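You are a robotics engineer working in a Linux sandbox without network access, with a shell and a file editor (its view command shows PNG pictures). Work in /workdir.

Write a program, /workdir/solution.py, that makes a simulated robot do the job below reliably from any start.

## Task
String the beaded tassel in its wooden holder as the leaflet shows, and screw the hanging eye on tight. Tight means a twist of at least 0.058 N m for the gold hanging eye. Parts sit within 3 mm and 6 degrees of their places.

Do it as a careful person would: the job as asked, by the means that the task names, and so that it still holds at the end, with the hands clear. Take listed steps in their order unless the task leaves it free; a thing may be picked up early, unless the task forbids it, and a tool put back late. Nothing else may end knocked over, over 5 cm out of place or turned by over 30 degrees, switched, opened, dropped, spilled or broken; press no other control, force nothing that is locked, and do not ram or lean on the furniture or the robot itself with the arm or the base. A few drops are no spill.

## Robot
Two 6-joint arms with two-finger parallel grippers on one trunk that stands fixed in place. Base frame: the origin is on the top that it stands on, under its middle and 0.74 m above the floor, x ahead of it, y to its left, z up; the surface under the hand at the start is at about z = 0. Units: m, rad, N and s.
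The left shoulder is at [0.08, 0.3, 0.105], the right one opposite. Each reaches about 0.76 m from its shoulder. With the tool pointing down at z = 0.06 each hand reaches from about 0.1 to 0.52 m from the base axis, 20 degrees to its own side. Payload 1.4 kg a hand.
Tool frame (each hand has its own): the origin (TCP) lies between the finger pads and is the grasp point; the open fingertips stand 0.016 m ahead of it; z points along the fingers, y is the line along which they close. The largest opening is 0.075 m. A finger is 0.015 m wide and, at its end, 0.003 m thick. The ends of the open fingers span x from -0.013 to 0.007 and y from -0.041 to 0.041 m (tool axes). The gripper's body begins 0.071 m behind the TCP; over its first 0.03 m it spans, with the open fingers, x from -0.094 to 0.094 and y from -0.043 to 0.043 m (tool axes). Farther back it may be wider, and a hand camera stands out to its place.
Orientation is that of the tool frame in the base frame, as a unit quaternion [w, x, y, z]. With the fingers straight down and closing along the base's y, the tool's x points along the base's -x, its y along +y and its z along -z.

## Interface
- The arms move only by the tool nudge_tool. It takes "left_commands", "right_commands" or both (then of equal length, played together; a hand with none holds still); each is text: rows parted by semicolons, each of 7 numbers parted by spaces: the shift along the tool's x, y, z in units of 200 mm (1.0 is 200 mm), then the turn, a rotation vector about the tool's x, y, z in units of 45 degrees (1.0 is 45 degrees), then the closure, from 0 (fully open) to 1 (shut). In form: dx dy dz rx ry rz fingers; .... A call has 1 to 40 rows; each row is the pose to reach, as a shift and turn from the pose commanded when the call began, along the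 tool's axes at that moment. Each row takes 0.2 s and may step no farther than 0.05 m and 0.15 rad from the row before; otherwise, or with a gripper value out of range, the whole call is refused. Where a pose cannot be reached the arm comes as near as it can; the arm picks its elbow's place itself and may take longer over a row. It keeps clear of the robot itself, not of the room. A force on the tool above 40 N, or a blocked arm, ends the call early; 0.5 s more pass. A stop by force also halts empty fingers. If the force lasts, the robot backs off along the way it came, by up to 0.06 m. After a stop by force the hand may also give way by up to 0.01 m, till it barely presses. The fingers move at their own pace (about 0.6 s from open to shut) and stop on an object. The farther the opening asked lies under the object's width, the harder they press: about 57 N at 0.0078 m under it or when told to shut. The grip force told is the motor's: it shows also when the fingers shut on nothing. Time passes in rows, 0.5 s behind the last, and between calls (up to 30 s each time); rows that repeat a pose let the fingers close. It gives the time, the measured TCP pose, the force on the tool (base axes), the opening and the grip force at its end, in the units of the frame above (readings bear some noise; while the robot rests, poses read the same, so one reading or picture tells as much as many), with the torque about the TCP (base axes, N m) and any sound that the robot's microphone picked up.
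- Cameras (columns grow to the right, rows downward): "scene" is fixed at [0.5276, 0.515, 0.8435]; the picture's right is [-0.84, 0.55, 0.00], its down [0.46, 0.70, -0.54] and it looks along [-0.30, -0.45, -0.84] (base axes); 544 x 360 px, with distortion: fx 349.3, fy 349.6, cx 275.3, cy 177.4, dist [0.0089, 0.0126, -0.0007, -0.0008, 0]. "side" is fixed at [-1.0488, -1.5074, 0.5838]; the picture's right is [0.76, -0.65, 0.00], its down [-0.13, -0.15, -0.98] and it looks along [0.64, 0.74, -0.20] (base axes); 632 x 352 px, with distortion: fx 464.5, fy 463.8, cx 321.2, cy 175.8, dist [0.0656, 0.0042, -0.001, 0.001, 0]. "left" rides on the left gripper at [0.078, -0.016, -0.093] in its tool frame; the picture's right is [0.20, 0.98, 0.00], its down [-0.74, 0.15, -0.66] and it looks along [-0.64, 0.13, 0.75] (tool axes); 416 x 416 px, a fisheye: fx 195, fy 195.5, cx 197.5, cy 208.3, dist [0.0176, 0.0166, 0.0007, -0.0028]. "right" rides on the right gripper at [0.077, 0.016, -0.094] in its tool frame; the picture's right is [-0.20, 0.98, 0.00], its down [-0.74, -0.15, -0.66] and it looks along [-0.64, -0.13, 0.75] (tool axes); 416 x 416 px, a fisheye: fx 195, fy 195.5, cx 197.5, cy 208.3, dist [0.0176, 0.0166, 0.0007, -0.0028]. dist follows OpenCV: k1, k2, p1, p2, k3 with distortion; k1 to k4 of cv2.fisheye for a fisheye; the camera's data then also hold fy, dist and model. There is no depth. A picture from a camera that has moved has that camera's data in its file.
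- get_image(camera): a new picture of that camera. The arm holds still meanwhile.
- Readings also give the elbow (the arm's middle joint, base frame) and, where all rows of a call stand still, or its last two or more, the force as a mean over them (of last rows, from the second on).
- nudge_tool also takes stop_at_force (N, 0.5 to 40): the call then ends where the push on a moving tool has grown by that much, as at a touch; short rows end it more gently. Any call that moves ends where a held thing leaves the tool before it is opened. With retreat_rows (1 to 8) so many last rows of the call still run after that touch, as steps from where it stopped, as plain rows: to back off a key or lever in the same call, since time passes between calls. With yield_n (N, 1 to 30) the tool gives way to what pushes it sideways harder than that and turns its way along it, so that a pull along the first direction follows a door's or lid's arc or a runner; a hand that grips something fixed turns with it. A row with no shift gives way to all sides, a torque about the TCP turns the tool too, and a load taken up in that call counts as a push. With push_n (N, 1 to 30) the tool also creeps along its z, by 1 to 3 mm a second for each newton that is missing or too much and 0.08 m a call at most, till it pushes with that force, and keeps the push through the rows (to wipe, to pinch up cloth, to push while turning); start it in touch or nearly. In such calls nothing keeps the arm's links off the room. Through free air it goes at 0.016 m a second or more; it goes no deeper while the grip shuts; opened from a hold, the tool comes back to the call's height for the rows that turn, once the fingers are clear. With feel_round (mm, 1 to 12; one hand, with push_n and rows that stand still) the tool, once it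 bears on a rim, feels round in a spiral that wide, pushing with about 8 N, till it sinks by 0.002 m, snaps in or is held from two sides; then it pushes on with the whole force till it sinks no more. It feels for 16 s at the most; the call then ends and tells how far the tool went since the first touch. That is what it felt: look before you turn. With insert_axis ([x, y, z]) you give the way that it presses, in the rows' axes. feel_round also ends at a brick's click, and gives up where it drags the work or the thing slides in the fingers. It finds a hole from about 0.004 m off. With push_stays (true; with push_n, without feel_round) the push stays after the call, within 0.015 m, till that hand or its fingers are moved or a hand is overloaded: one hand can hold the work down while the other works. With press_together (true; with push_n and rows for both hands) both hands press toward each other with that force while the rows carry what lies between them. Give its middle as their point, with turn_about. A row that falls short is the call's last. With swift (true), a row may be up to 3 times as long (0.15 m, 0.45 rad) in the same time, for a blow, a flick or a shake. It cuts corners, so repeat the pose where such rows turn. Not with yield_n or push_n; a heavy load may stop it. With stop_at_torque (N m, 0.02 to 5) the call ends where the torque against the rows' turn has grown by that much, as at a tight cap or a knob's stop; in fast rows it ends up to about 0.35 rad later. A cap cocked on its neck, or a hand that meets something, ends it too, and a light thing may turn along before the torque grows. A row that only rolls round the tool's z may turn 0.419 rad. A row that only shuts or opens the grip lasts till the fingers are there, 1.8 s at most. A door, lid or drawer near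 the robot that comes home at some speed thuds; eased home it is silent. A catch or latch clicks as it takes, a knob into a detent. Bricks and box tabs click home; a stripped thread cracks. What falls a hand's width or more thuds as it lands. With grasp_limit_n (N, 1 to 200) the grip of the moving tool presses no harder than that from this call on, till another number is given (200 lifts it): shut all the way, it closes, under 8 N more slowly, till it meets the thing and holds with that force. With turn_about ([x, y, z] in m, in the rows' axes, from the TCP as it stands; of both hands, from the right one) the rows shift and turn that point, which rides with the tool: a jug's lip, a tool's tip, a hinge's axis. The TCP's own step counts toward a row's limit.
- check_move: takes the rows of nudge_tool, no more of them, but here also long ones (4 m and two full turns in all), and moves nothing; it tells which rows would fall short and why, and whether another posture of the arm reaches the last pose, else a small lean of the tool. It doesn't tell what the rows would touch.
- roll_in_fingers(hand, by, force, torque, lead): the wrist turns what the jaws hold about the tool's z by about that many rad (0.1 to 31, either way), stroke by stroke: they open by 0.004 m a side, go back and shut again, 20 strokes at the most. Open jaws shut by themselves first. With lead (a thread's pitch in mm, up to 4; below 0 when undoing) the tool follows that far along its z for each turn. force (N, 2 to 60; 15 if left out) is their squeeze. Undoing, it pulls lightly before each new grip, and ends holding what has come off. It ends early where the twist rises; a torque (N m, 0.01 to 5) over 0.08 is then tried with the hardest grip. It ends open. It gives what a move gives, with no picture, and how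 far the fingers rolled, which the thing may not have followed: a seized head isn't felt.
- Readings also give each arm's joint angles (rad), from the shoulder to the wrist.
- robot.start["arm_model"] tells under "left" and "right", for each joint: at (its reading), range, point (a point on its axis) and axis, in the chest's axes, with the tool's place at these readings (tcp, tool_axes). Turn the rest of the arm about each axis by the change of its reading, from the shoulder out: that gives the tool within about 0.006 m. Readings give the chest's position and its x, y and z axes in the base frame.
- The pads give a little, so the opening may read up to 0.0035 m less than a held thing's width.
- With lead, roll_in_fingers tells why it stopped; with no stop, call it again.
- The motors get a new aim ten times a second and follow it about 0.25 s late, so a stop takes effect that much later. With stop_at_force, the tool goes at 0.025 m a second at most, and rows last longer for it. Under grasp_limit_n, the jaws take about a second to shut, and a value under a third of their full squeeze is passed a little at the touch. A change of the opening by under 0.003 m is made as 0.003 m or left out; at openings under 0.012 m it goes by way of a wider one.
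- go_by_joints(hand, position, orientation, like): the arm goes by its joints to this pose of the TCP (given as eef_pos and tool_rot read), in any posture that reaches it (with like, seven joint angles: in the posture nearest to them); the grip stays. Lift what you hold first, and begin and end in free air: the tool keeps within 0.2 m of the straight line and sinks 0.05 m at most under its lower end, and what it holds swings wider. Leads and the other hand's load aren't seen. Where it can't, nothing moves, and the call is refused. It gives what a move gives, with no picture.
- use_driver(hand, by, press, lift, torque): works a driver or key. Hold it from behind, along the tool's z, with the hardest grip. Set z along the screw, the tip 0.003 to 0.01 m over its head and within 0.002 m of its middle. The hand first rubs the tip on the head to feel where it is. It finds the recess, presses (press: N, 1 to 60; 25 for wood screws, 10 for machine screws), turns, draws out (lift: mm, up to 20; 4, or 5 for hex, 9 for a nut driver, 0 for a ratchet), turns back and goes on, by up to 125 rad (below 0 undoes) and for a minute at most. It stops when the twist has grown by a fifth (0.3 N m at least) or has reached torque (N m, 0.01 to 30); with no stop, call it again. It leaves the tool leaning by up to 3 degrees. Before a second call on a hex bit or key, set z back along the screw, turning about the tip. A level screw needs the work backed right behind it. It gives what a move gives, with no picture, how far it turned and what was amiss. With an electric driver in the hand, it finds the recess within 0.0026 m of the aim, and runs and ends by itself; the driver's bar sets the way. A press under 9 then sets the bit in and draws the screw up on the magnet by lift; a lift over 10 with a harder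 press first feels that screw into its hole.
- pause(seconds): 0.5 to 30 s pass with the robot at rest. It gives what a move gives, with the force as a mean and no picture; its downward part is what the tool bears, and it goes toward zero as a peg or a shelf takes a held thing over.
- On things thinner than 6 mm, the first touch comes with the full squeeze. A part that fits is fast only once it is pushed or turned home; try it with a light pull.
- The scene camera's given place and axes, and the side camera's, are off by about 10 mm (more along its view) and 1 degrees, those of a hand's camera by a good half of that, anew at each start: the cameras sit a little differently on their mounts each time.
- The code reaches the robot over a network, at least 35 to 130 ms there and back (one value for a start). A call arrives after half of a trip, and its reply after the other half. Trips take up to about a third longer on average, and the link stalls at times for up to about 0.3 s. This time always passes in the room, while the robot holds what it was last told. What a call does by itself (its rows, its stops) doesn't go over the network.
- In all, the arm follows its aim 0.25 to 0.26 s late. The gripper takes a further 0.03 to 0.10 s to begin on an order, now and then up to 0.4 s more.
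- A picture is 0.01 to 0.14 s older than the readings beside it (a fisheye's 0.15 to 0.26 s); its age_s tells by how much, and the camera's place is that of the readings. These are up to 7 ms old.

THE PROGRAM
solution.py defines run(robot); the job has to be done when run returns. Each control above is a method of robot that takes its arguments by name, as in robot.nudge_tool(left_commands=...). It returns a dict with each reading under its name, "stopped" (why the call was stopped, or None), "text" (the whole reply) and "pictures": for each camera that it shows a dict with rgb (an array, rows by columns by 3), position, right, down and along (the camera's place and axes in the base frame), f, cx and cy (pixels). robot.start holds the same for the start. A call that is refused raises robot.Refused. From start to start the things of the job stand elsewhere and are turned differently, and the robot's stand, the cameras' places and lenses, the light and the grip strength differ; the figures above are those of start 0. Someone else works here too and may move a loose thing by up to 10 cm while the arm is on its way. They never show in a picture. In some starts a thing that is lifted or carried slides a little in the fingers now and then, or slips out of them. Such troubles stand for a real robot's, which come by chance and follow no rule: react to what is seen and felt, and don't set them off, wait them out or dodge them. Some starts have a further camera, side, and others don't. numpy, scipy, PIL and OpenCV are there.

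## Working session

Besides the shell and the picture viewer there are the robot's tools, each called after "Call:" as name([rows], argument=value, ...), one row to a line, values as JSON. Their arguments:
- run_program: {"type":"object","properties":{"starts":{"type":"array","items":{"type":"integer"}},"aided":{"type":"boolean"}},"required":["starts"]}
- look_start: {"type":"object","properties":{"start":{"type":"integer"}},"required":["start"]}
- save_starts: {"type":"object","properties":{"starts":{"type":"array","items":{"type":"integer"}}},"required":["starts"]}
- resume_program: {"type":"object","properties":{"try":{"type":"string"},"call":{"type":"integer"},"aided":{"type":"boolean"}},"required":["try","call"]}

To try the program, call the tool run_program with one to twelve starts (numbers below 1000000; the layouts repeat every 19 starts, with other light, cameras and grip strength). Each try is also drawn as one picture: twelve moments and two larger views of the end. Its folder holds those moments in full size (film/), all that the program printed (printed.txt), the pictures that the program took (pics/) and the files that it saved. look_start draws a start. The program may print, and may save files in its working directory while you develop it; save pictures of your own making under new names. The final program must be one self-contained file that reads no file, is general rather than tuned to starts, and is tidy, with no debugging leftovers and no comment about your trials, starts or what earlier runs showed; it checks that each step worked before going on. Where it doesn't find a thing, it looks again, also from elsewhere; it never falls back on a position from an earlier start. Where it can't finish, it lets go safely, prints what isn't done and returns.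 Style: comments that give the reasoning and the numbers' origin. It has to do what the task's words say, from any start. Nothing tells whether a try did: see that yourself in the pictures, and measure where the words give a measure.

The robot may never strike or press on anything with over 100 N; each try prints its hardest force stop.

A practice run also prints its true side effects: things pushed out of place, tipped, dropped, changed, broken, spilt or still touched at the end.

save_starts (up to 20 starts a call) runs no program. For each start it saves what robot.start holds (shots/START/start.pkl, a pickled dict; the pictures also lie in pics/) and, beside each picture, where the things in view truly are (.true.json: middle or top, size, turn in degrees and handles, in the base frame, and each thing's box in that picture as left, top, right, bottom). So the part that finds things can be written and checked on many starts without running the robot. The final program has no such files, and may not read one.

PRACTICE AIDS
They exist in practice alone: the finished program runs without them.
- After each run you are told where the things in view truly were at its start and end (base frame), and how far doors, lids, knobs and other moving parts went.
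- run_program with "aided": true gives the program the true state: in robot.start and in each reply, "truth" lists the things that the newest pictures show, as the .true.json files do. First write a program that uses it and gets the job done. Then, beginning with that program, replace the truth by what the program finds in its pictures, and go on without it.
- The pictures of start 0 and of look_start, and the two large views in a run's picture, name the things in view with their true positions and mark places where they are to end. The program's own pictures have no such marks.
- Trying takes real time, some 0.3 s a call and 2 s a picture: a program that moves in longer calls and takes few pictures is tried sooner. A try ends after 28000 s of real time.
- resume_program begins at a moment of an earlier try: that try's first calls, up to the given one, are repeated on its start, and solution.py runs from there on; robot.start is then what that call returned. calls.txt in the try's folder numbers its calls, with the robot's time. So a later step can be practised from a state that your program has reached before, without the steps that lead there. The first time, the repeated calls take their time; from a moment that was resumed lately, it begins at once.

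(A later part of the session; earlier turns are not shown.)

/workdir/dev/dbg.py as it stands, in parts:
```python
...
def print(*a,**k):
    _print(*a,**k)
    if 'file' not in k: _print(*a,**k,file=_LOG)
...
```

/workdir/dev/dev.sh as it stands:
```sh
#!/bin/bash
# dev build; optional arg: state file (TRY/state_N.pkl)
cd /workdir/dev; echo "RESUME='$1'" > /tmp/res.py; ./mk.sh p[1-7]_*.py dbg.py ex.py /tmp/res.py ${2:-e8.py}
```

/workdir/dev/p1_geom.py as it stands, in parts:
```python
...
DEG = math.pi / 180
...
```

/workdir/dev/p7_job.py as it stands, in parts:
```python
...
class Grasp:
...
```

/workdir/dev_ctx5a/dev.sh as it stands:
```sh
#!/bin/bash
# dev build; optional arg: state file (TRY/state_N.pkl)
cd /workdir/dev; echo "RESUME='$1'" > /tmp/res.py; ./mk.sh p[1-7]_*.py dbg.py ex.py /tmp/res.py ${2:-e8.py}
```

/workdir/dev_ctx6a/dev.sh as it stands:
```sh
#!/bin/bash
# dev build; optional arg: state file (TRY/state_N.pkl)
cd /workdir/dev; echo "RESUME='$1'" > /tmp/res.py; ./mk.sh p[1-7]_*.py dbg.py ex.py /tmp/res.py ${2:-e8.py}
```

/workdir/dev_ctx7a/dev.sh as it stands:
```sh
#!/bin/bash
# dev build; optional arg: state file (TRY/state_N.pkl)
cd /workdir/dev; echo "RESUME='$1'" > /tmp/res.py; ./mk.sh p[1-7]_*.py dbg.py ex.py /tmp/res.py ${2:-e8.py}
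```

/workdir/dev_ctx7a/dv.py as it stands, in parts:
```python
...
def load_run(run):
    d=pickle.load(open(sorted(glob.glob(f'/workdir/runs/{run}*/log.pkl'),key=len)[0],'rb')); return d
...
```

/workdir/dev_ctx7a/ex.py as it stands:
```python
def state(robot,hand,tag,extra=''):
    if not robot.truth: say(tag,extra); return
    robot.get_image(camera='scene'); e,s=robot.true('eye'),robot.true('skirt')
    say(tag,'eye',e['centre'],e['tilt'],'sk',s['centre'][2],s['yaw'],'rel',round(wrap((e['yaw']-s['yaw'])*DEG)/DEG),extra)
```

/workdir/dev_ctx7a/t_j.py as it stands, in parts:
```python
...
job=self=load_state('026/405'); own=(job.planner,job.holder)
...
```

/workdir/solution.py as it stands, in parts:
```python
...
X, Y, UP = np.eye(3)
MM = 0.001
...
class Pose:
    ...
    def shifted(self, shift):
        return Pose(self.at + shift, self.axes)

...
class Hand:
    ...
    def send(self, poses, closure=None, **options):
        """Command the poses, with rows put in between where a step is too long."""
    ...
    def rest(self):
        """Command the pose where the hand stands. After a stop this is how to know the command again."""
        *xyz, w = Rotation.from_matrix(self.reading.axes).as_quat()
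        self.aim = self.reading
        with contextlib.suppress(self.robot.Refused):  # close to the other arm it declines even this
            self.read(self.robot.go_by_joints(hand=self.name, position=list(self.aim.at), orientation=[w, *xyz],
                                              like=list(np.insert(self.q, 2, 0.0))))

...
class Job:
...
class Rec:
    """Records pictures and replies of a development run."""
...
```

```bash
cd /workdir/dev
grep -v "^    " ../runs/043_start25/log.txt | cut -c1-200 | head -24; n=$(grep -n "hanging eye" ../runs/043_start25/log.txt | head -1 | cut -d: -f1); sed -n "$n,+62p" ../runs/043_start25/log.txt | sed 's/  */ /g' | cut -c1-230
```

```text
CHECKPOINT 337 t=393
gold spacer ring left cost 2.40 heading -160 lean -25 [269.79 154.6   11.65] lying ? 
  examined lying -119 [271.65 153.51  11.65] 0.6079432534456937 TRUE [0.27, 0.151, 0.011] tilt 90 yaw 150.0
gold spacer ring left cost 21.93 heading 0 lean 45 [271.65 153.51  11.65] lying  askew
  seen-map [1.06 0.4  0.  ] miss [ 0.42 -1.43  0.55] [ 0.1 -0.4  0.5] gap 8.7
   load [47] 0.30/0.48 [-1.4  -0.77  0.11] gap 0.0 TRUE [0.269, 0.153, 0.055] tilt 90 yaw 178.0 expected [271.72 156.98  55.95]
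  relay [0.24 0.02 0.01] 0.0 0.5023666605989827
gold spacer ring left cost 0.34 heading 0 lean -15 [240.    20.    11.65] lying ? 
  examined lying -148 [237.58  22.79  11.65] 0.6765717266076693 TRUE [0.237, 0.018, 0.011] tilt 90 yaw 121.0
gold spacer ring left cost 0.50 heading -148 lean -10 [237.58  22.79  11.65] lying  
  seen-map [ 0.58 -0.48  0.  ] miss [-0.46 -0.32  1.15] [ 0.1 -2.1  0.2] gap 21.7
   load [74] 0.89/0.61 [ 1.28  0.59 -0.77] gap 0.0 TRUE [0.236, 0.019, 0.054] tilt 90 yaw 120.0 expected [238.87  23.43  55.55]
   load [78] 0.97/0.63 [ 0.93 -0.88 -1.12] gap 0.0 TRUE [0.314, 0.152, 0.227] tilt 179 yaw 171.0 expected [318.06 156.21 227.03]
  watcher 70 45 0.09 across 1.00
   way [  2.17  -2.11 -15.46] slid [ 1.17 -0.35  0.9 ] TRUE [0.314, 0.152, 0.226] tilt 179 yaw 172.0
   way [-0.83 -1.79 -7.25] slid [ 1.49 -0.59  0.45] TRUE [0.318, 0.152, 0.218] tilt 179 yaw 172.0
   way [-0.05  0.05 -6.19] slid [ 1.61 -0.19  0.38] TRUE [0.317, 0.149, 0.217] tilt 179 yaw 171.0
   way [ 0.33  0.71 10.86] slid [ 1.84 -0.51  0.08] TRUE [0.317, 0.149, 0.2] tilt 179 yaw 171.0
   inserted [-0.04  0.51 -0.1 ] [0.5 0.1 1.7] [ 0.33  0.71 10.86]
   inspect [99] l gold_spacer_ring 0.94/1.00 last 0.62/1.00 bare 0.00 [ 1.29 -1.72 -6.86] [ 2.24 -0.74] TRUE [0.316, 0.15, 0.13] tilt 0 yaw 124.0
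   inspect [100] r gold_spacer_ring 0.87/1.00 last 0.97/1.00 bare 0.71 [-0.75 -2.24  0.4 ] [1.57 0.84] TRUE [0.316, 0.15, 0.13] tilt 0 yaw 124.0
CHECKPOINT 437 t=522
white bead left cost 0.13 heading -40 lean 25 [485.65 -16.     9.  ]   
  seen-map [-0.78  0.28  0.  ] miss [-0.97  0.75  1.62] [ 2.2 -1.6 -0.2] gap 22.599999999999998
gold hanging eye right cost 0.36 heading -21 lean -10 [ 173.44 -157.64 9.3 ] lying 
 seen-map [ 0.05 -0.17 0. ] miss [-2.87 1.55 -1.18] [ 1.2 -0.2 2.9] gap 18.599999999999998
 load [221] 1.00/0.43 [-0.62 0.41 2.98] gap 0.0 TRUE [0.18, -0.168, 0.055] tilt 90 yaw 63.0 expected [ 176.04 -161.79 54.82]
 load [225] 0.86/0.52 [-1.59 -3.12 -0.95] gap 0.0 TRUE [0.312, 0.147, 0.231] tilt 1 yaw 152.0 expected [315.84 153.62 222.32]
 watcher -50 45 0.09 across 0.98
 [230] r load 0.92/0.52 [ 1.84 -0.11 7.87] fixed 0.74/0.72 [319.59 155.54 205.23] d [ 4.59 4.19 -11.87]
 fingers 0.77/1.00 [-1.79 -1.3 -1.35] [231] l load 0.80/0.48 [0.76 0.4 7.79] fixed 0.80/1.00 [317.23 152.37 204.16] d [ 4.7 1.43 -12.65]
 way [ 3.46 2.59 -12.58] slid [ 1.04 -0.72 -2.79] TRUE [0.312, 0.148, 0.233] tilt 1 yaw 152.0
 [237] r load 0.83/0.53 [ 1.5 -0.11 8.44] fixed 0.66/0.71 [320.3 154.51 205.5 ] d [-3.22 3.18 -8.19]
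 fingers 0.81/1.00 [-2.81 -1.82 -1.6 ] [238] l load 0.75/0.48 [0.86 1.49 7.96] fixed 0.82/1.00 [317.32 151.18 203.84] d [-1.54 0.94 -8.93]
 way [-3.46 2.57 -8.51] slid [ 1.19 -0.51 -2.95] TRUE [0.319, 0.147, 0.229] tilt 1 yaw 158.0
 [244] r load 0.83/0.52 [ 1.57 -0.3 8.21] fixed 0.68/0.72 [320.76 154.42 204.91] d [-0.67 1.92 -6.5 ]
 fingers 0.80/1.00 [-2.02 -1.16 0.06] [245] l load 0.85/0.49 [0.88 0.57 8.07] fixed 0.79/1.00 [317.94 151.83 204.86] d [-0.4 -0.39 -7.24]
 way [-1.5 0.6 -7.12] slid [ 1.03 -0.85 -2.77] TRUE [0.318, 0.149, 0.228] tilt 1 yaw 154.0
 [250] r load 0.83/0.53 [1.51 0.06 8.34] fixed 0.71/0.70 [320.03 154.63 205.12] d [-3.68 3.68 -8.17]
 fingers 0.81/1.00 [-2.02 -1.41 -0.53] [251] l load 0.50/0.52 [0.42 1.99 8.23] fixed 0.88/1.00 [318.04 152.03 204.03] d [-1.63 1.38 -9.78]
 way [-4.69 1.74 -9.14] slid [ 0.36 -0.46 -1.62] TRUE [0.32, 0.147, 0.229] tilt 1 yaw 158.0
 [257] r load 0.89/0.52 [ 1.81 -0.07 7.77] fixed 0.64/0.72 [320.98 154.68 206.28] d [-2.06 4.57 -4.55]
 fingers 0.77/1.00 [-2.83 -1.56 -1.52] [258] l load 0.80/0.49 [0.68 1.24 8.33] fixed 0.81/1.00 [316.94 152.28 204.4 ] d [-2.12 2.08 -5.86]
 way [-3.11 2.89 -5.53] slid [ 0.91 -0.65 -2.78] TRUE [0.319, 0.148, 0.227] tilt 1 yaw 155.0
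 [264] r load 0.83/0.52 [ 1.33 -0.25 8.7 ] fixed 0.68/0.70 [320.25 154.79 205.11] d [-3.61 3.33 -7.22]
 fingers 0.81/1.00 [-1.96 -1.46 -1.17] [265] l load 0.74/0.45 [0.77 0.75 7.62] fixed 0.84/1.00 [317.36 152.2 204.18] d [-2.99 2.18 -7.68]
 way [-3.81 2.77 -7.51] slid [ 1.14 -0.57 -2.88] TRUE [0.319, 0.148, 0.228] tilt 1 yaw 156.0
 [272] r load 0.81/0.52 [ 1.78 -0.15 8.17] fixed 0.56/0.71 [321.35 155.48 204.72] d [-4.26 2.95 -0.36]
 fingers 0.75/1.00 [-1.87 -1.3 -0.05] [273] l load 0.72/0.45 [1.16 0.23 7.79] fixed 0.92/0.96 [318.36 152.77 204.6 ] d [-4.66 1.12 -1.05]
 way [-5.12 1.51 -1.12] slid [ 1.25 -0.65 -2.78] TRUE [0.321, 0.149, 0.222] tilt 2 yaw 154.0
 inserted [-4.18 -0.04 -7.31] [ 0. -0.3 2.3] [-5.12 1.51 -1.12]
 [275] r load 0.83/0.51 [1.09 0.02 9.06] fixed 0.72/0.63 [321.47 153.46 205.18] d [ -9.02 1.45 -19.78]
 fingers 0.74/1.00 [-2.68 -1.1 -1.14] [276] l load 0.68/0.46 [ 1.18 -0.1 8.34] fixed 0.89/1.00 [317.39 152.5 204.92] d [-10.05 2.02 -18.85]
 way [ -9.08 1.04 -19.67] slid [ 0.98 -0.18 -2.27] TRUE [0.325, 0.148, 0.24] tilt 1 yaw 153.0
 pull [ 4.68 -1.54 19.37] way [-5.12 1.51 -1.12] then [ -9.08 1.04 -19.67]
Setback: the eye missed the rod's end
 at [276]
 load [287] 0.97/0.43 [-1.87 -2.51 -0.81] gap 0.0 TRUE [0.317, 0.148, 0.237] tilt 1 yaw 151.0 expected [321.01 154.23 227.38]
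 watcher -40 45 0.09 across 1.00
 [292] r load 0.97/0.43 [1.63 0.33 8.2 ] fixed 0.73/0.69 [319.45 153.07 204.37] d [ 0.38 1.42 -15.71]
 fingers 1.00/1.00 [-0.19 -0.06 -1.09] [293] l load 0.47/0.36 [1.86 0.22 7.82] fixed 0.91/1.00 [318.67 152.69 204.15] d [ -0.47 1.58 -14.72]
 way [ -0.64 0.34 -16.43] slid [-0.06 0.26 -0.83] TRUE [0.316, 0.148, 0.237] tilt 1 yaw 151.0
 [299] r load 0.91/0.46 [1.85 0.43 7.9 ] fixed 0.66/0.72 [321.16 156.06 205.27] d [-1.11 6.57 -4.88]
 fingers 0.82/1.00 [-1.21 -1.43 -1.46] [300] l load 0.50/0.46 [1.86 0.46 8.37] fixed 0.85/1.00 [318.17 152.34 203.58] d [-3.49 3.9 -5.03]
 way [-4.14 2.56 -6.86] slid [-0.03 0.31 -0.83] TRUE [0.319, 0.146, 0.227] tilt 1 yaw 153.0
 [306] r load 0.97/0.45 [1.67 0.32 8.17] fixed 0.66/0.70 [320.18 154.89 205.86] d [-4.43 5.56 -7.49]
 fingers 0.81/1.00 [-2.04 -1.48 -0.58] [307] l load 0.60/0.51 [ 1.72 -0.5 8.91] fixed 0.82/1.00 [318.61 151.58 204.19] d [-5.51 3.44 -8.41]
 way [-5.85 3.63 -8.42] slid [ 0.86 0.45 -1.94] TRUE [0.321, 0.145, 0.23] tilt 1 yaw 155.0
 [310] r load 0.84/0.46 [1.71 0.24 8.11] fixed 0.69/0.71 [320.51 154.24 204.81] d [ 1.3 1.66 -8.12]
 fingers 1.00/1.00 [-1.23 -1.62 -0.51] [311] l load 0.48/0.50 [1.83 0.31 9.06] fixed 0.84/1.00 [317.95 152.46 204.76] d [-0.64 0.64 -7.38]
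 way [-0.44 -0.41 -9.22] slid [ 0.09 0.06 -1.02] TRUE [0.316, 0.149, 0.229] tilt 1 yaw 151.0
 [313] r load 0.84/0.44 [1.65 0.29 8.14] fixed 0.64/0.72 [322.61 155.89 204.69] d [-1.5 3.53 -0.44]
 fingers 0.88/1.00 [-1.62 -2.19 -0.7 ] [314] l load 0.47/0.47 [1.47 0.18 8.92] fixed 0.86/0.95 [318.3 153.69 204.87] d [-5.05 2.91 0.38]
 way [-3.49 1.21 -1.77] slid [-0.03 0.2 -0.91] TRUE [0.321, 0.148, 0.222] tilt 2 yaw 151.0
 inserted [-4.91 0.53 -8.16] [ 0.4 -0.1 2.1] [-3.49 1.21 -1.77]
 [316] r load 0.97/0.43 [1.66 0.31 8.12] fixed 0.73/0.64 [321.28 153.06 204.86] d [ -9.18 3.78 -19.14]
 fingers 1.00/1.00 [-0.26 -0.09 -1.88] [317] l load 0.50/0.25 [1.46 0.04 5.94] fixed 0.92/1.00 [317.74 151.79 204.85] d [-11.94 4.71 -17.81]
 way [-10.22 2.8 -19.86] slid [-0.05 0.22 -0.9 ] TRUE [0.326, 0.145, 0.24] tilt 2 yaw 151.0
 pull [ 6.36 -3.03 18.9 ] way [-3.49 1.21 -1.77] then [-10.22 2.8 -19.86]
Setback: the eye missed the rod's end
 at [317]
 load [328] 0.82/0.48 [-2.35 -3.1 -1.14] gap 0.0 TRUE [0.315, 0.146, 0.232] tilt 1 yaw 151.0 expected [318.91 152.4 222.74]
 watcher -40 45 0.09 across 1.00
 [333] r load 0.76/0.55 [2.21 0.36 7.3 ] fixed 0.69/0.72 [319.75 154.47 204.73] d [ 3.39 5.5 -9.53]
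 fingers 0.88/1.00 [-0.92 -0.88 -0.99] [334] l load 0.87/0.36 [ 1.18 -0.59 8.87] fixed 0.77/1.00 [317.64 153.14 204.08] d [ 0.28 3.89 -9.89]
 way [ 1.46 3.21 -10.55] slid [ 0.67 0.08 -1.84] TRUE [0.314, 0.146, 0.231] tilt 1 yaw 151.0
 [340] r load 0.82/0.47 [ 2.02 -0.11 7.54] fixed 0.65/0.72 [320.05 154.44 204.77] d [-2.45 4.59 -4.95]
```

```bash
cd /workdir/dev; cat > t_x.py <<'E'
from dv import *
d=load_run('043_start25')
np.set_printoptions(precision=1,suppress=True,linewidth=220)
for e in d['drives']:
    if 220<e['n']<276 and e['hand']=='right':
        print(e['n'],len(e['path']),'l0',e['l0']/DEG,'want',(e['path'][-1]-e['l0'])/DEG,'got',(e['l1']-e['l0'])/DEG,'aim-q',(e['aim']-e['q1'])/DEG)
print(np.array(d['start']['arm_model']['right']['range'])/DEG)
for m in d['moves']:
    if 220<m['n']<276:
        ks=[k for k in m if 'reach' in k or 'lean' in k or 'short' in k or 'limit' in k]
        if ks: print(m['n'],[(k,m[k]) for k in ks])
print(d['log'][-1]['flaws'][:6]/DEG,d['log'][-1]['oflaws'][:6]/DEG,d['log'][-1]['cam'])
E
PYTHONPATH=.:$PYTHONPATH python3 t_x.py | sed 's/  */ /g' | cut -c1-260
```

```text
223 25 l0 [ 29.6 -8.4 129.3 65.3 81.2 55.7] want [ 30.5 12.8 -16.8 -81.9 8.9 -54.6] got [ 30.2 12.5 -16.3 -81.6 7.7 -54.2] aim-q [ 1.5 0.5 -2. -0.8 0.2 -0.8]
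231 2 l0 [ 60. 4.2 112.7 -16.6 89.1 1.5] want [-0.3 1.1 -0.1 -1. -0.3 -0. ] got [-1.3 1.2 -0.2 -0.8 -1.1 0. ] aim-q [ 0.7 0.2 -1.6 -0.9 0.4 -0. ]
232 1 l0 [ 58.7 5.4 112.6 -17.4 87.9 1.5] want [ 0. 0. 0. 0. -2.3 -0.6] got [-0.5 -0. 0.1 -0.1 -2.5 -0.1] aim-q [ 0.5 -0.1 -0.3 0.1 -0.1 -1.1]
233 1 l0 [ 58.2 5.4 112.7 -17.5 85.4 1.4] want [ 0. 0. 0. -0.3 -1.3 -0.8] got [-0.7 0. -0.1 -0. -1.5 -0.7] aim-q [ 0.7 -0.3 -0.1 -1.1 -0.1 -0.8]
234 1 l0 [ 57.6 5.5 112.6 -17.5 84. 0.7] want [ 0. 0. 0. -0.3 -1.9 -0.4] got [-0.6 0. 0.1 -0.6 -2.2 -0.3] aim-q [ 0.6 -0.2 -0.3 -0.7 0. -0.9]
235 1 l0 [ 57. 5.5 112.7 -18.1 81.8 0.4] want [ 0. 0.2 0. 0. -1.6 -0.4] got [-0.7 0. -0.1 0.1 -1.8 -0.2] aim-q [ 0.7 0.4 -0.1 -0.2 -0.1 -1. ]
238 4 l0 [ 56.2 5.5 112.6 -18. 79.9 0.2] want [ 3.2 -0.2 0. 0.5 8.6 1.2] got [ 2.9 -0.2 0.5 0.3 8.4 1.8] aim-q [ 1.5 -2. 0.4 1.6 1.8 0.5]
239 1 l0 [ 59.1 5.4 113.1 -17.7 88.4 2. ] want [ 0. 0. 0. -0.6 -1. -0.8] got [-0.5 0.1 -0.2 -0.3 -1.4 -0.6] aim-q [ 0.7 -0.4 0. -1.2 0.1 -1.1]
240 1 l0 [ 58.6 5.4 112.8 -18. 87. 1.4] want [ 0. 0. 0. 0. -1.1 -0.4] got [-0.6 0. 0.1 -0.4 -1.4 -0.5] aim-q [ 0.6 -0.2 -0.3 0.4 -0. -0.9]
241 1 l0 [ 58. 5.4 112.9 -18.5 85.6 0.9] want [ 0. 0. 0. 0.2 -1.6 0. ] got [-0.7 0. 0. 0.2 -2.1 -0. ] aim-q [ 0.7 -0.2 -0.3 1.5 0.2 0. ]
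242 1 l0 [ 57.3 5.4 113. -18.3 83.5 0.8] want [ 1.3 -0.1 0. 0. 2.3 0. ] got [ 1.2 -0.1 0.1 -0.1 2.3 0. ] aim-q [ 1.4 -2. -0.3 0.2 1.7 -0.2]
245 1 l0 [ 58.4 5.4 113.1 -18.4 85.8 0.8] want [ 0. -0.1 0. 0. -0.5 0. ] got [-0.5 0. -0.1 0. -1.1 0. ] aim-q [ 0.7 -2.1 -0.1 -0.2 0.3 0.1]
246 1 l0 [ 58. 5.4 113. -18.3 84.7 0.8] want [ 0. 0. 0. 0.1 -0.9 0. ] got [-0.7 0.1 -0. 0.4 -0.9 0. ] aim-q [ 0.7 -0.3 -0.2 1.1 -0.3 0.1]
247 1 l0 [ 57.3 5.5 113. -17.9 83.8 0.8] want [ 0. 0. 0. -0.5 -2.2 -0.6] got [-0.6 0. -0. -0.6 -2.4 -0.7] aim-q [ 0.6 -0.2 -0.2 -0.9 -0. -0.8]
248 1 l0 [ 56.6 5.5 112.9 -18.5 81.4 0.1] want [ 0. 0. 0. -0.1 -1.7 0. ] got [-0.6 0. 0. -0.2 -1.8 0. ] aim-q [ 0.6 -0.2 -0.2 -0.9 -0.2 -0. ]
251 4 l0 [ 56.1 5.5 113. -18.7 79.6 0.1] want [ 3.4 -0.5 0.1 1. 9. 1.3] got [ 3.2 -0.2 0.5 1. 9.3 1.7] aim-q [ 1.4 -2.2 0.2 1.3 1.4 0.4]
252 1 l0 [ 59.3 5.3 113.4 -17.7 88.9 1.8] want [ 0. -0.3 0. -0.8 -0.8 0. ] got [-0.2 0. -0.1 -0.6 -0.7 0.1] aim-q [ 0.4 -2.3 -0.1 -1.1 -0.3 -0.1]
253 1 l0 [ 59.2 5.3 113.3 -18.2 88.1 1.9] want [ 0. -0.3 0. 0. -0.6 -0.7] got [-0.6 0. -0.1 0. -1.1 -0.5] aim-q [ 0.6 -2.3 -0.1 -0.1 0.2 -1. ]
254 1 l0 [ 58.5 5.3 113.3 -18.2 87. 1.4] want [ 0. -0.2 0. 0. -1.5 -0.4] got [-0.4 0. 0. -0. -1.5 -0.5] aim-q [ 0.4 -2.2 -0.2 0.1 -0.3 -0.9]
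255 1 l0 [ 58.1 5.3 113.3 -18.2 85.4 0.8] want [ 0. -0.2 0. -0.1 -1.1 0. ] got [-0.6 -0. -0. -0.3 -1.6 0. ] aim-q [ 0.6 -2.2 -0.2 -0.9 0.1 -0.2]
258 2 l0 [ 57.5 5.3 113.3 -18.5 83.9 0.8] want [ 2. -0. -0.7 0.9 4.7 0.6] got [ 1.6 0. -0.3 0.7 4.4 0.6] aim-q [ 1.5 -0.2 -2. 1.5 1.8 0.6]
259 1 l0 [ 59.1 5.3 113. -17.8 88.3 1.4] want [ 0. 0. 0. -0.4 -0.9 -0.2] got [-0.3 0. -0. -0.6 -1.1 -0.2] aim-q [ 0.5 -0.3 -0.2 -0.7 -0.1 -0.9]
260 1 l0 [ 58.8 5.3 113. -18.4 87.2 1.2] want [ 0. 0. 0. 0.2 -0.7 0. ] got [-0.6 0.1 0. 0.5 -1.1 -0.1] aim-q [ 0.6 -0.3 -0.2 1.1 0.1 0.1]
261 1 l0 [ 58.2 5.4 113. -17.9 86.2 1.1] want [ 0. 0. 0. -0.4 -1.4 -0.3] got [-0.6 0. -0.1 -0.2 -1.8 -0.2] aim-q [ 0.6 -0.2 -0.1 -1. 0.1 -1. ]
262 1 l0 [ 57.6 5.4 112.9 -18.2 84.4 0.9] want [ 0. 0. 0. -0.2 -1.5 -0.4] got [-0.4 0. 0. -0.1 -1.4 -0.5] aim-q [ 0.4 -0.2 -0.2 -1.1 -0.4 -0.9]
265 3 l0 [ 57.2 5.4 112.9 -18.2 83. 0.4] want [ 2.3 -0.1 -0.4 0.7 5.6 1. ] got [ 1.9 -0.1 0. 0.2 5.4 1.1] aim-q [ 1.6 -1.9 -2.2 1.7 1.9 0.5]
266 1 l0 [ 59.1 5.3 113. -18. 88.4 1.5] want [ 0. 0. 0. -0.2 -1.2 -0.3] got [-0.4 0. -0.1 -0.1 -1.3 -0.1] aim-q [ 0.6 -0.3 -0.1 -1. -0.2 -1.2]
267 1 l0 [ 58.7 5.3 112.9 -18.2 87.1 1.5] want [ 0. 0. 0. 0.1 -1. -0.4] got [-1. 0. 0. 0.4 -1.7 -0.7] aim-q [ 1. -0.2 -0.2 1.1 0.4 -0.7]
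268 1 l0 [ 57.7 5.3 112.9 -17.8 85.5 0.7] want [ 0. 0.1 0. -0.5 -2.3 0. ] got [-0.7 0.1 0. -0.4 -2.5 0. ] aim-q [ 0.7 0.4 -0.2 -1.1 -0.1 -0.1]
269 1 l0 [ 57.1 5.4 112.9 -18.2 83. 0.7] want [ 1.5 -0.1 0. 0. 2.5 0. ] got [ 1.3 -0.1 0.1 0. 2.6 0. ] aim-q [ 1.4 -1.9 -0.3 -0.1 1.6 -0. ]
270 8 l0 [ 58.3 5.3 113. -18.2 85.6 0.7] want [ 0. 0.9 2.5 -3.4 0. 0. ] got [-0.4 0.8 2. -4.1 -0. 0. ] aim-q [ 0.6 0.5 0.9 -0.3 0.3 0.1]
273 5 l0 [ 57.9 6.1 115. -22.3 85.5 0.7] want [-0. -1.1 -3.4 4.6 -0. -0. ] got [-0.6 -0.9 -3.7 4.8 -0.1 0. ] aim-q [ 0.6 -2.2 -1.7 1.1 0.1 -0.1]
[[-148. 173.]
 [ -88. 118.]
 [ 0. 0.]
 [ 2. 175.]
 [ -88. 88.]
 [ 2. 178.]
 [-118. 118.]]
[ 0.2 0.2 -0.9 -1.6 -0.7 3. ] [-0.2 0.5 -0.4 0.7 0.2 -0.1] right
```

```bash
cd /workdir/dev; cat > t_x.py <<'E'
from dv import *
np.set_printoptions(precision=1,suppress=True,linewidth=220)
for run,hi in(('042_start25',337),('043_start25',300)):
  d=load_run(run); print(run)
  for e in d['drives']:
    if e['n']<hi and e['hand']=='right' and len(e['path'])>3:
        print(e['n'],len(e['path']),'l1',e['l1']/DEG,'miss',(e['l1']-e['path'][-1])/DEG,'extra',e['extra'][1]/DEG)
E
PYTHONPATH=.:$PYTHONPATH python3 t_x.py | sed 's/  */ /g' | cut -c1-200
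```

```text
042_start25
2 7 l1 [ 0.9 7.4 65.5 81.2 90.1 1.3] miss [ 0.2 -0.2 -1.2 0.2 0.5 0.4] extra [0. 0. 0. 0. 0. 0.]
3 8 l1 [-10. -19.8 84.3 75.4 89.6 -0.6] miss [-0. 0.2 -0.7 0.4 -0.4 -0.6] extra [0. 0. 0. 0. 0. 0.]
17 12 l1 [-30. -14.8 85.3 80.5 90.6 50.3] miss [0. 0.2 0.3 0.5 0.6 0.3] extra [0. 0. 0.2 0. 0. 0. ]
19 20 l1 [ -9.6 -15.3 84.2 79.8 105.2 -39.8] miss [ 0.4 -0.3 -0.8 -0.2 0.2 0.2] extra [ 0. -0.1 0.1 -0.2 -0.2 -0.2]
21 15 l1 [ 20. -9.7 84.9 80.3 103.8 -99.8] miss [ 0. 0.3 -0.1 0.3 -1.2 0.2] extra [-0.2 -0.1 0.1 -0.2 -0.3 -0.2]
23 22 l1 [ 40. -19.9 90. 79.9 89.9 0.2] miss [ 0. 0.1 -0. -0.1 -0.1 0.2] extra [-0.2 -0.1 0.1 -0.2 -0.3 -0.2]
25 12 l1 [ 50. -20.5 89.8 80.5 75.3 49.9] miss [ 0. -0.5 -0.2 0.5 0.3 -0.1] extra [-0.2 -0.1 0. -0.2 -0.3 -0.3]
27 13 l1 [19.7 -4.8 79.8 79.4 75. 99.9] miss [-0.3 0.2 -0.2 -0.6 -0. -0.1] extra [-0.2 -0.1 0. -0.5 -0.3 -0.2]
29 22 l1 [ -9.8 -20. 85.4 74.9 90.4 -0.1] miss [ 0.2 -0. 0.4 -0.1 0.4 -0.1] extra [-0.2 -0.2 0. -0.5 -0.3 -0.2]
53 24 l1 [ 62.2 8.2 115.2 11.4 90.9 1.9] miss [-0.2 -0.7 0.2 0.4 -0.3 -0.2] extra [-0.2 -0.2 -0.2 -0.5 -0.5 -0.2]
78 22 l1 [ -9.5 -19.7 84.8 74.9 90.2 0.1] miss [ 0.5 0.3 -0.2 -0.1 0.2 0.1] extra [-0.1 0. -0.3 -0.5 -0.3 -0.2]
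99 19 l1 [ 62.3 -1.8 100.9 25.8 91.7 2. ] miss [ 0. -0. -0.4 0.5 0.1 0.3] extra [-0.1 0. -0.3 -0.4 -0.3 -0.2]
135 19 l1 [ -9.8 -20.1 84.8 74.9 90.1 -0. ] miss [ 0.2 -0.1 -0.2 -0.1 0.1 -0. ] extra [-0.1 0.1 -0.1 -0.4 -0.4 -0.3]
156 19 l1 [ 62.2 -1.9 100.8 25.7 91.5 1.9] miss [ 0. 0. -0.6 0.5 0. 0.2] extra [-0.1 0.1 -0.1 -0.4 -0.4 -0.3]
179 19 l1 [-10.3 -19.8 84.9 75. 89.8 -0.3] miss [-0.3 0.2 -0.1 -0. -0.2 -0.3] extra [-0.1 0.1 0.2 -0.4 -0.4 -0.4]
250 19 l1 [ 60.9 -1.3 101.6 24.8 90.3 1.6] miss [-1.3 0.6 0.2 -0.4 -1.1 -0.2] extra [-0.1 0.1 0.2 -0.3 -0.4 -0.4]
274 13 l1 [48.8 33.1 86.2 16.8 81.6 -6.9] miss [-0.9 1.1 -0.4 0.2 -0.7 0. ] extra [-0.1 0.1 0.2 -0.3 -0.4 -0.4]
281 4 l1 [49. 33.6 87.1 15.5 82.2 -7.2] miss [-0.3 1.5 0.2 -0.1 -0. 0. ] extra [ 0. -0.4 -0. -0.3 -0.4 -0.4]
285 14 l1 [59.4 29. 53.7 52.3 89.3 0.1] miss [-0.8 1.1 0.7 -0.9 -0.7 -0.3] extra [ 0. -0.4 -0. -0.3 -0.4 -0.4]
329 9 l1 [59.1 27.5 58.8 50.1 88. -0.5] miss [-0.3 0.2 1. -0.6 -0.1 -0. ] extra [ 0.7 -0.5 -0. 0.3 0.5 -0.2]
332 11 l1 [58.6 25.8 72.3 39.3 87.8 -0.5] miss [-0.5 0.7 -0.1 0.3 -0.2 -0. ] extra [ 0.7 -0.5 -0. 0.3 0.5 -0.2]
334 5 l1 [57.4 16.9 78.4 42.3 87.5 -0.9] miss [-1. 0. 0.6 -0.4 -0.2 -0.2] extra [ 0.7 -0.5 -0. 0.3 0.5 -0.2]
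043_start25
2 20 l1 [ -9.5 -20.3 85.1 75.3 91.8 0.9] miss [ 0.5 -0.3 0.1 0.3 1.8 0.9] extra [ 0.7 -0.5 -0.3 0.5 0.5 -0.2]
81 18 l1 [56.7 7.7 81.6 46. 79.8 -9.1] miss [-0.3 0. -0.3 -0.1 -0.7 -0.1] extra [ 0.7 -0.5 -0.3 0.5 0.5 -0.2]
102 18 l1 [ -9.1 -20.1 85.2 75.3 91.9 0.9] miss [ 0.9 -0.1 0.2 0.3 1.9 0.9] extra [ 0.7 -0.5 -0.3 0.5 0.5 -0.2]
123 19 l1 [ 62.1 -1.7 101.9 24.5 90.1 1.8] miss [-0.1 -0.2 0.4 -0.5 -1.4 0.3] extra [ 0.7 -0.5 -0.3 0.5 0.5 -0.2]
158 19 l1 [ -9.7 -20. 84.6 75.2 90.7 0.2] miss [ 0.3 0. -0.4 0.2 0.7 0.2] extra [ 0.7 -0.5 -0.3 0.5 0.5 -0.2]
179 19 l1 [ 61.8 -1.4 101.6 24.4 91.4 1.5] miss [-0.4 0.2 0.1 -0.5 -0.2 0. ] extra [ 0.7 -0.5 -0.3 0.4 0.5 -0.2]
209 17 l1 [ 31.6 -7.1 129.1 64.8 81.9 52.4] miss [-1.2 0.5 0. 0.2 0.3 -0.9] extra [ 0.7 -0.6 -0.3 0.4 0.6 -0.2]
212 4 l1 [ 32. -4.6 135.9 54.5 81.7 56. ] miss [ 0.1 0.5 -0.2 -0.2 0.5 -0.5] extra [ 0.7 -0.6 -0.3 0.4 0.6 -0.2]
219 4 l1 [ 29.6 -8.4 129.3 65.3 81.2 55.7] miss [-1.3 0.1 -0.2 0.3 -0. -0.5] extra [ 0.7 -0.6 -0.2 0.4 0.6 0. ]
223 25 l1 [ 59.9 4.1 113. -16.4 88.9 1.5] miss [-0.3 -0.3 0.5 0.2 -1.2 0.4] extra [ 0.7 -0.6 -0.2 0.4 0.6 0. ]
238 4 l1 [ 59.1 5.4 113.1 -17.7 88.4 2. ] miss [-0.4 0. 0.5 -0.2 -0.2 0.6] extra [ 0.7 -0.5 -0.2 0.4 0.6 0. ]
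251 4 l1 [ 59.3 5.3 113.4 -17.7 88.9 1.8] miss [-0.2 0.3 0.4 0. 0.3 0.4] extra [ 0.7 -0.5 -0.4 0.3 0.7 -0.2]
270 8 l1 [ 57.9 6.1 115. -22.3 85.5 0.7] miss [-0.4 -0.1 -0.5 -0.7 -0.1 -0. ] extra [ 0.7 -0.5 -0.6 0.3 0.6 -0.5]
273 5 l1 [ 57.4 5.3 111.3 -17.5 85.4 0.7] miss [-0.6 0.3 -0.3 0.2 -0.1 0. ] extra [ 0.7 -0.5 -0.6 0.3 0.6 -0.5]
```

```bash
cd /workdir/dev; cat > e9.py <<'E'
def run(robot):
    robot=Rec(robot); job=Job(robot); L,R=job.hands
    R.send([R.aim.shifted(0.03*UP)]); home=R.aim
    def probe(tag,h=R):
        h.send([home.shifted(np.array([0,.02,.02]))]*2); h.send([home.shifted(np.array([0,.01,.01])),home,home]); print(tag,(h.reading.at-home.at)/MM)
    probe('first'); probe('again')
    L.send([L.aim.shifted(0.01*UP)]); probe('left plain')
    L.rest(); probe('left rest'); L.rest(); probe('left rest 2')
    robot.pause(seconds=1); probe('pause')
    r=robot.nudge_tool(left_commands='0 0 0.2 0 0 0 0; 0 0 0.4 0 0 0 0; 0 0 0.6 0 0 0 0; 0 0 0.7 0 0 0 0',stop_at_force=5); print(r['stopped']); probe('left stop'); probe('again')
E
./dev.sh "" e9.py; python3 -m py_compile ../solution.py && echo ok
```

```text
ok
```

Call:
run_program(starts=[0], aided=true)

```text
start 0: the program ran to its end; ended at 28 s after 22 calls; force stops 0; side effects: none; picture: runs/044_start0/film.png
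truly, at the start (base frame, m): red tassel skirt middle [0.459, 0.392, 0.099], turned 91.0 degrees; gold bell cap middle [0.211, -0.203, 0.008], turned -31.0 degrees; red cord mould middle [0.362, -0.237, 0.012], turned 18.0 degrees; gold spacer ring middle [0.289, -0.17, 0.005], turned 154.0 degrees; green bead middle [0.315, -0.117, 0.011], turned 65.0 degrees; gold spacer ring middle [0.381, 0.145, 0.005], turned -40.0 degrees; white bead middle [0.269, 0.218, 0.009], turned -179.0 degrees; black bead middle [0.388, 0.2, 0.008], turned 169.0 degrees; gold hanging eye middle [0.21, 0.034, 0.009], turned 117.0 degrees; beaded tassel leaflet middle [0.624, 0.159, 0.133], turned -92.0 degrees
truly, at the end (base frame, m): red tassel skirt middle [0.459, 0.392, 0.099], turned 91.0 degrees; gold bell cap middle [0.211, -0.203, 0.008], turned -31.0 degrees; red cord mould middle [0.362, -0.237, 0.012], turned 18.0 degrees; gold spacer ring middle [0.289, -0.17, 0.005], turned 154.0 degrees; green bead middle [0.315, -0.117, 0.011], turned 65.0 degrees; gold spacer ring middle [0.381, 0.145, 0.005], turned -40.0 degrees; white bead middle [0.269, 0.218, 0.009], turned -179.0 degrees; black bead middle [0.388, 0.2, 0.008], turned 169.0 degrees; gold hanging eye middle [0.21, 0.034, 0.009], turned 117.0 degrees; beaded tassel leaflet middle [0.624, 0.159, 0.133], turned -92.0 degrees
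first [ -2.7 -14.8 -21.8]
again [ -1.6 -14.4 -20.1]
left plain [ -2.9 -14.2 -21.5]
left rest [ -2.7 -13.9 -20.1]
left rest 2 [ -2.2 -15.1 -19.4]
pause [ -2.5 -15.3 -19.9]
   [18] STOP stopped in row 4 (left hand): the force on the tool changed by as much as was asked; the commanded pose now lies on the row's line, as far along as the tool got
stopped in row 4 (left hand): the force on the tool changed by as much as was asked; the commanded pose now lies on the row's line, as far along as the tool got
left stop [ -3.4 -11.6 -18. ]
again [ -4.3 -12.6 -20.2]
```

```bash
cd /workdir/dev
cat t_keys.py; for r in 040 041 042; do PYTHONPATH=.:$PYTHONPATH python3 t_keys.py $r | cut -c1-330 | head -14; done
```

```text
import pickle,glob,sys,re,collections
for f in sorted(glob.glob('/workdir/runs/%s*/log.pkl'%sys.argv[1])):
    d=pickle.load(open(f,'rb')); out=[]
    for m in d['moves']:
        for k in m:
            if not re.match(r'(left|right)_|n$|name|stopped|time|chest|(left|right) joints allow',k): out.append((m['n'],k,str(m[k])[:60]))
    if out: print(f.split('/')[-2],out[:6],len(out))
040_start2 [(699, 'left hand out of reach, approached as far as the arm can', 'row 4 (row 4: joint 6 at its end (1 is at the shoulder); sho')] 1
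041_start13 [(740, 'right hand out of reach, approached as far as the arm can', 'row 3 (row 3: joint 6 at its end (1 is at the shoulder); sho')] 1
041_start14 [(440, 'the right forearm leant on something, up to 9 N', ''), (822, 'right hand out of reach, approached as far as the arm can', 'row 3 (row 3: joint 6 at its end (1 is at the shoulder); sho')] 2
041_start15 [(682, 'left hand out of reach, approached as far as the arm can', 'row 4 (row 4: joint 6 at its end (1 is at the shoulder); sho')] 1
041_start16 [(739, 'left hand out of reach, approached as far as the arm can', 'row 3 (row 3: joint 6 at its end (1 is at the shoulder); sho')] 1
041_start7 [(266, 'right hand out of reach, approached as far as the arm can', "row 2 (row 2: the arm would meet the robot's body; short by "), (318, 'right hand out of reach, approached as far as the arm can', "row 6 (row 6: the arm would meet the robot's body; short by "), (334, 'the left forearm leant on something, up to 5 N'
041_start9 [(400, 'the left forearm leant on something, up to 14 N', ''), (401, 'the left forearm leant on something, up to 13 N', ''), (410, 'the left forearm leant on something, up to 4 N', ''), (412, 'the left forearm leant on something, up to 15 N', ''), (413, 'the left forearm leant on something, up to 14 N', ''), (414, 'th
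042_start21 [(716, 'left hand out of reach, approached as far as the arm can', 'row 3 (row 3: joint 6 at its end (1 is at the shoulder); sho')] 1
042_start25 [(198, 'heard', 'thud')] 1
042_start26 [(708, 'right hand out of reach, approached as far as the arm can', 'row 4 (row 4: joint 6 at its end (1 is at the shoulder); sho')] 1
042_start7 [(708, 'left hand out of reach, approached as far as the arm can', 'row 5 (row 5: joint 6 at its end (1 is at the shoulder); sho')] 1
```

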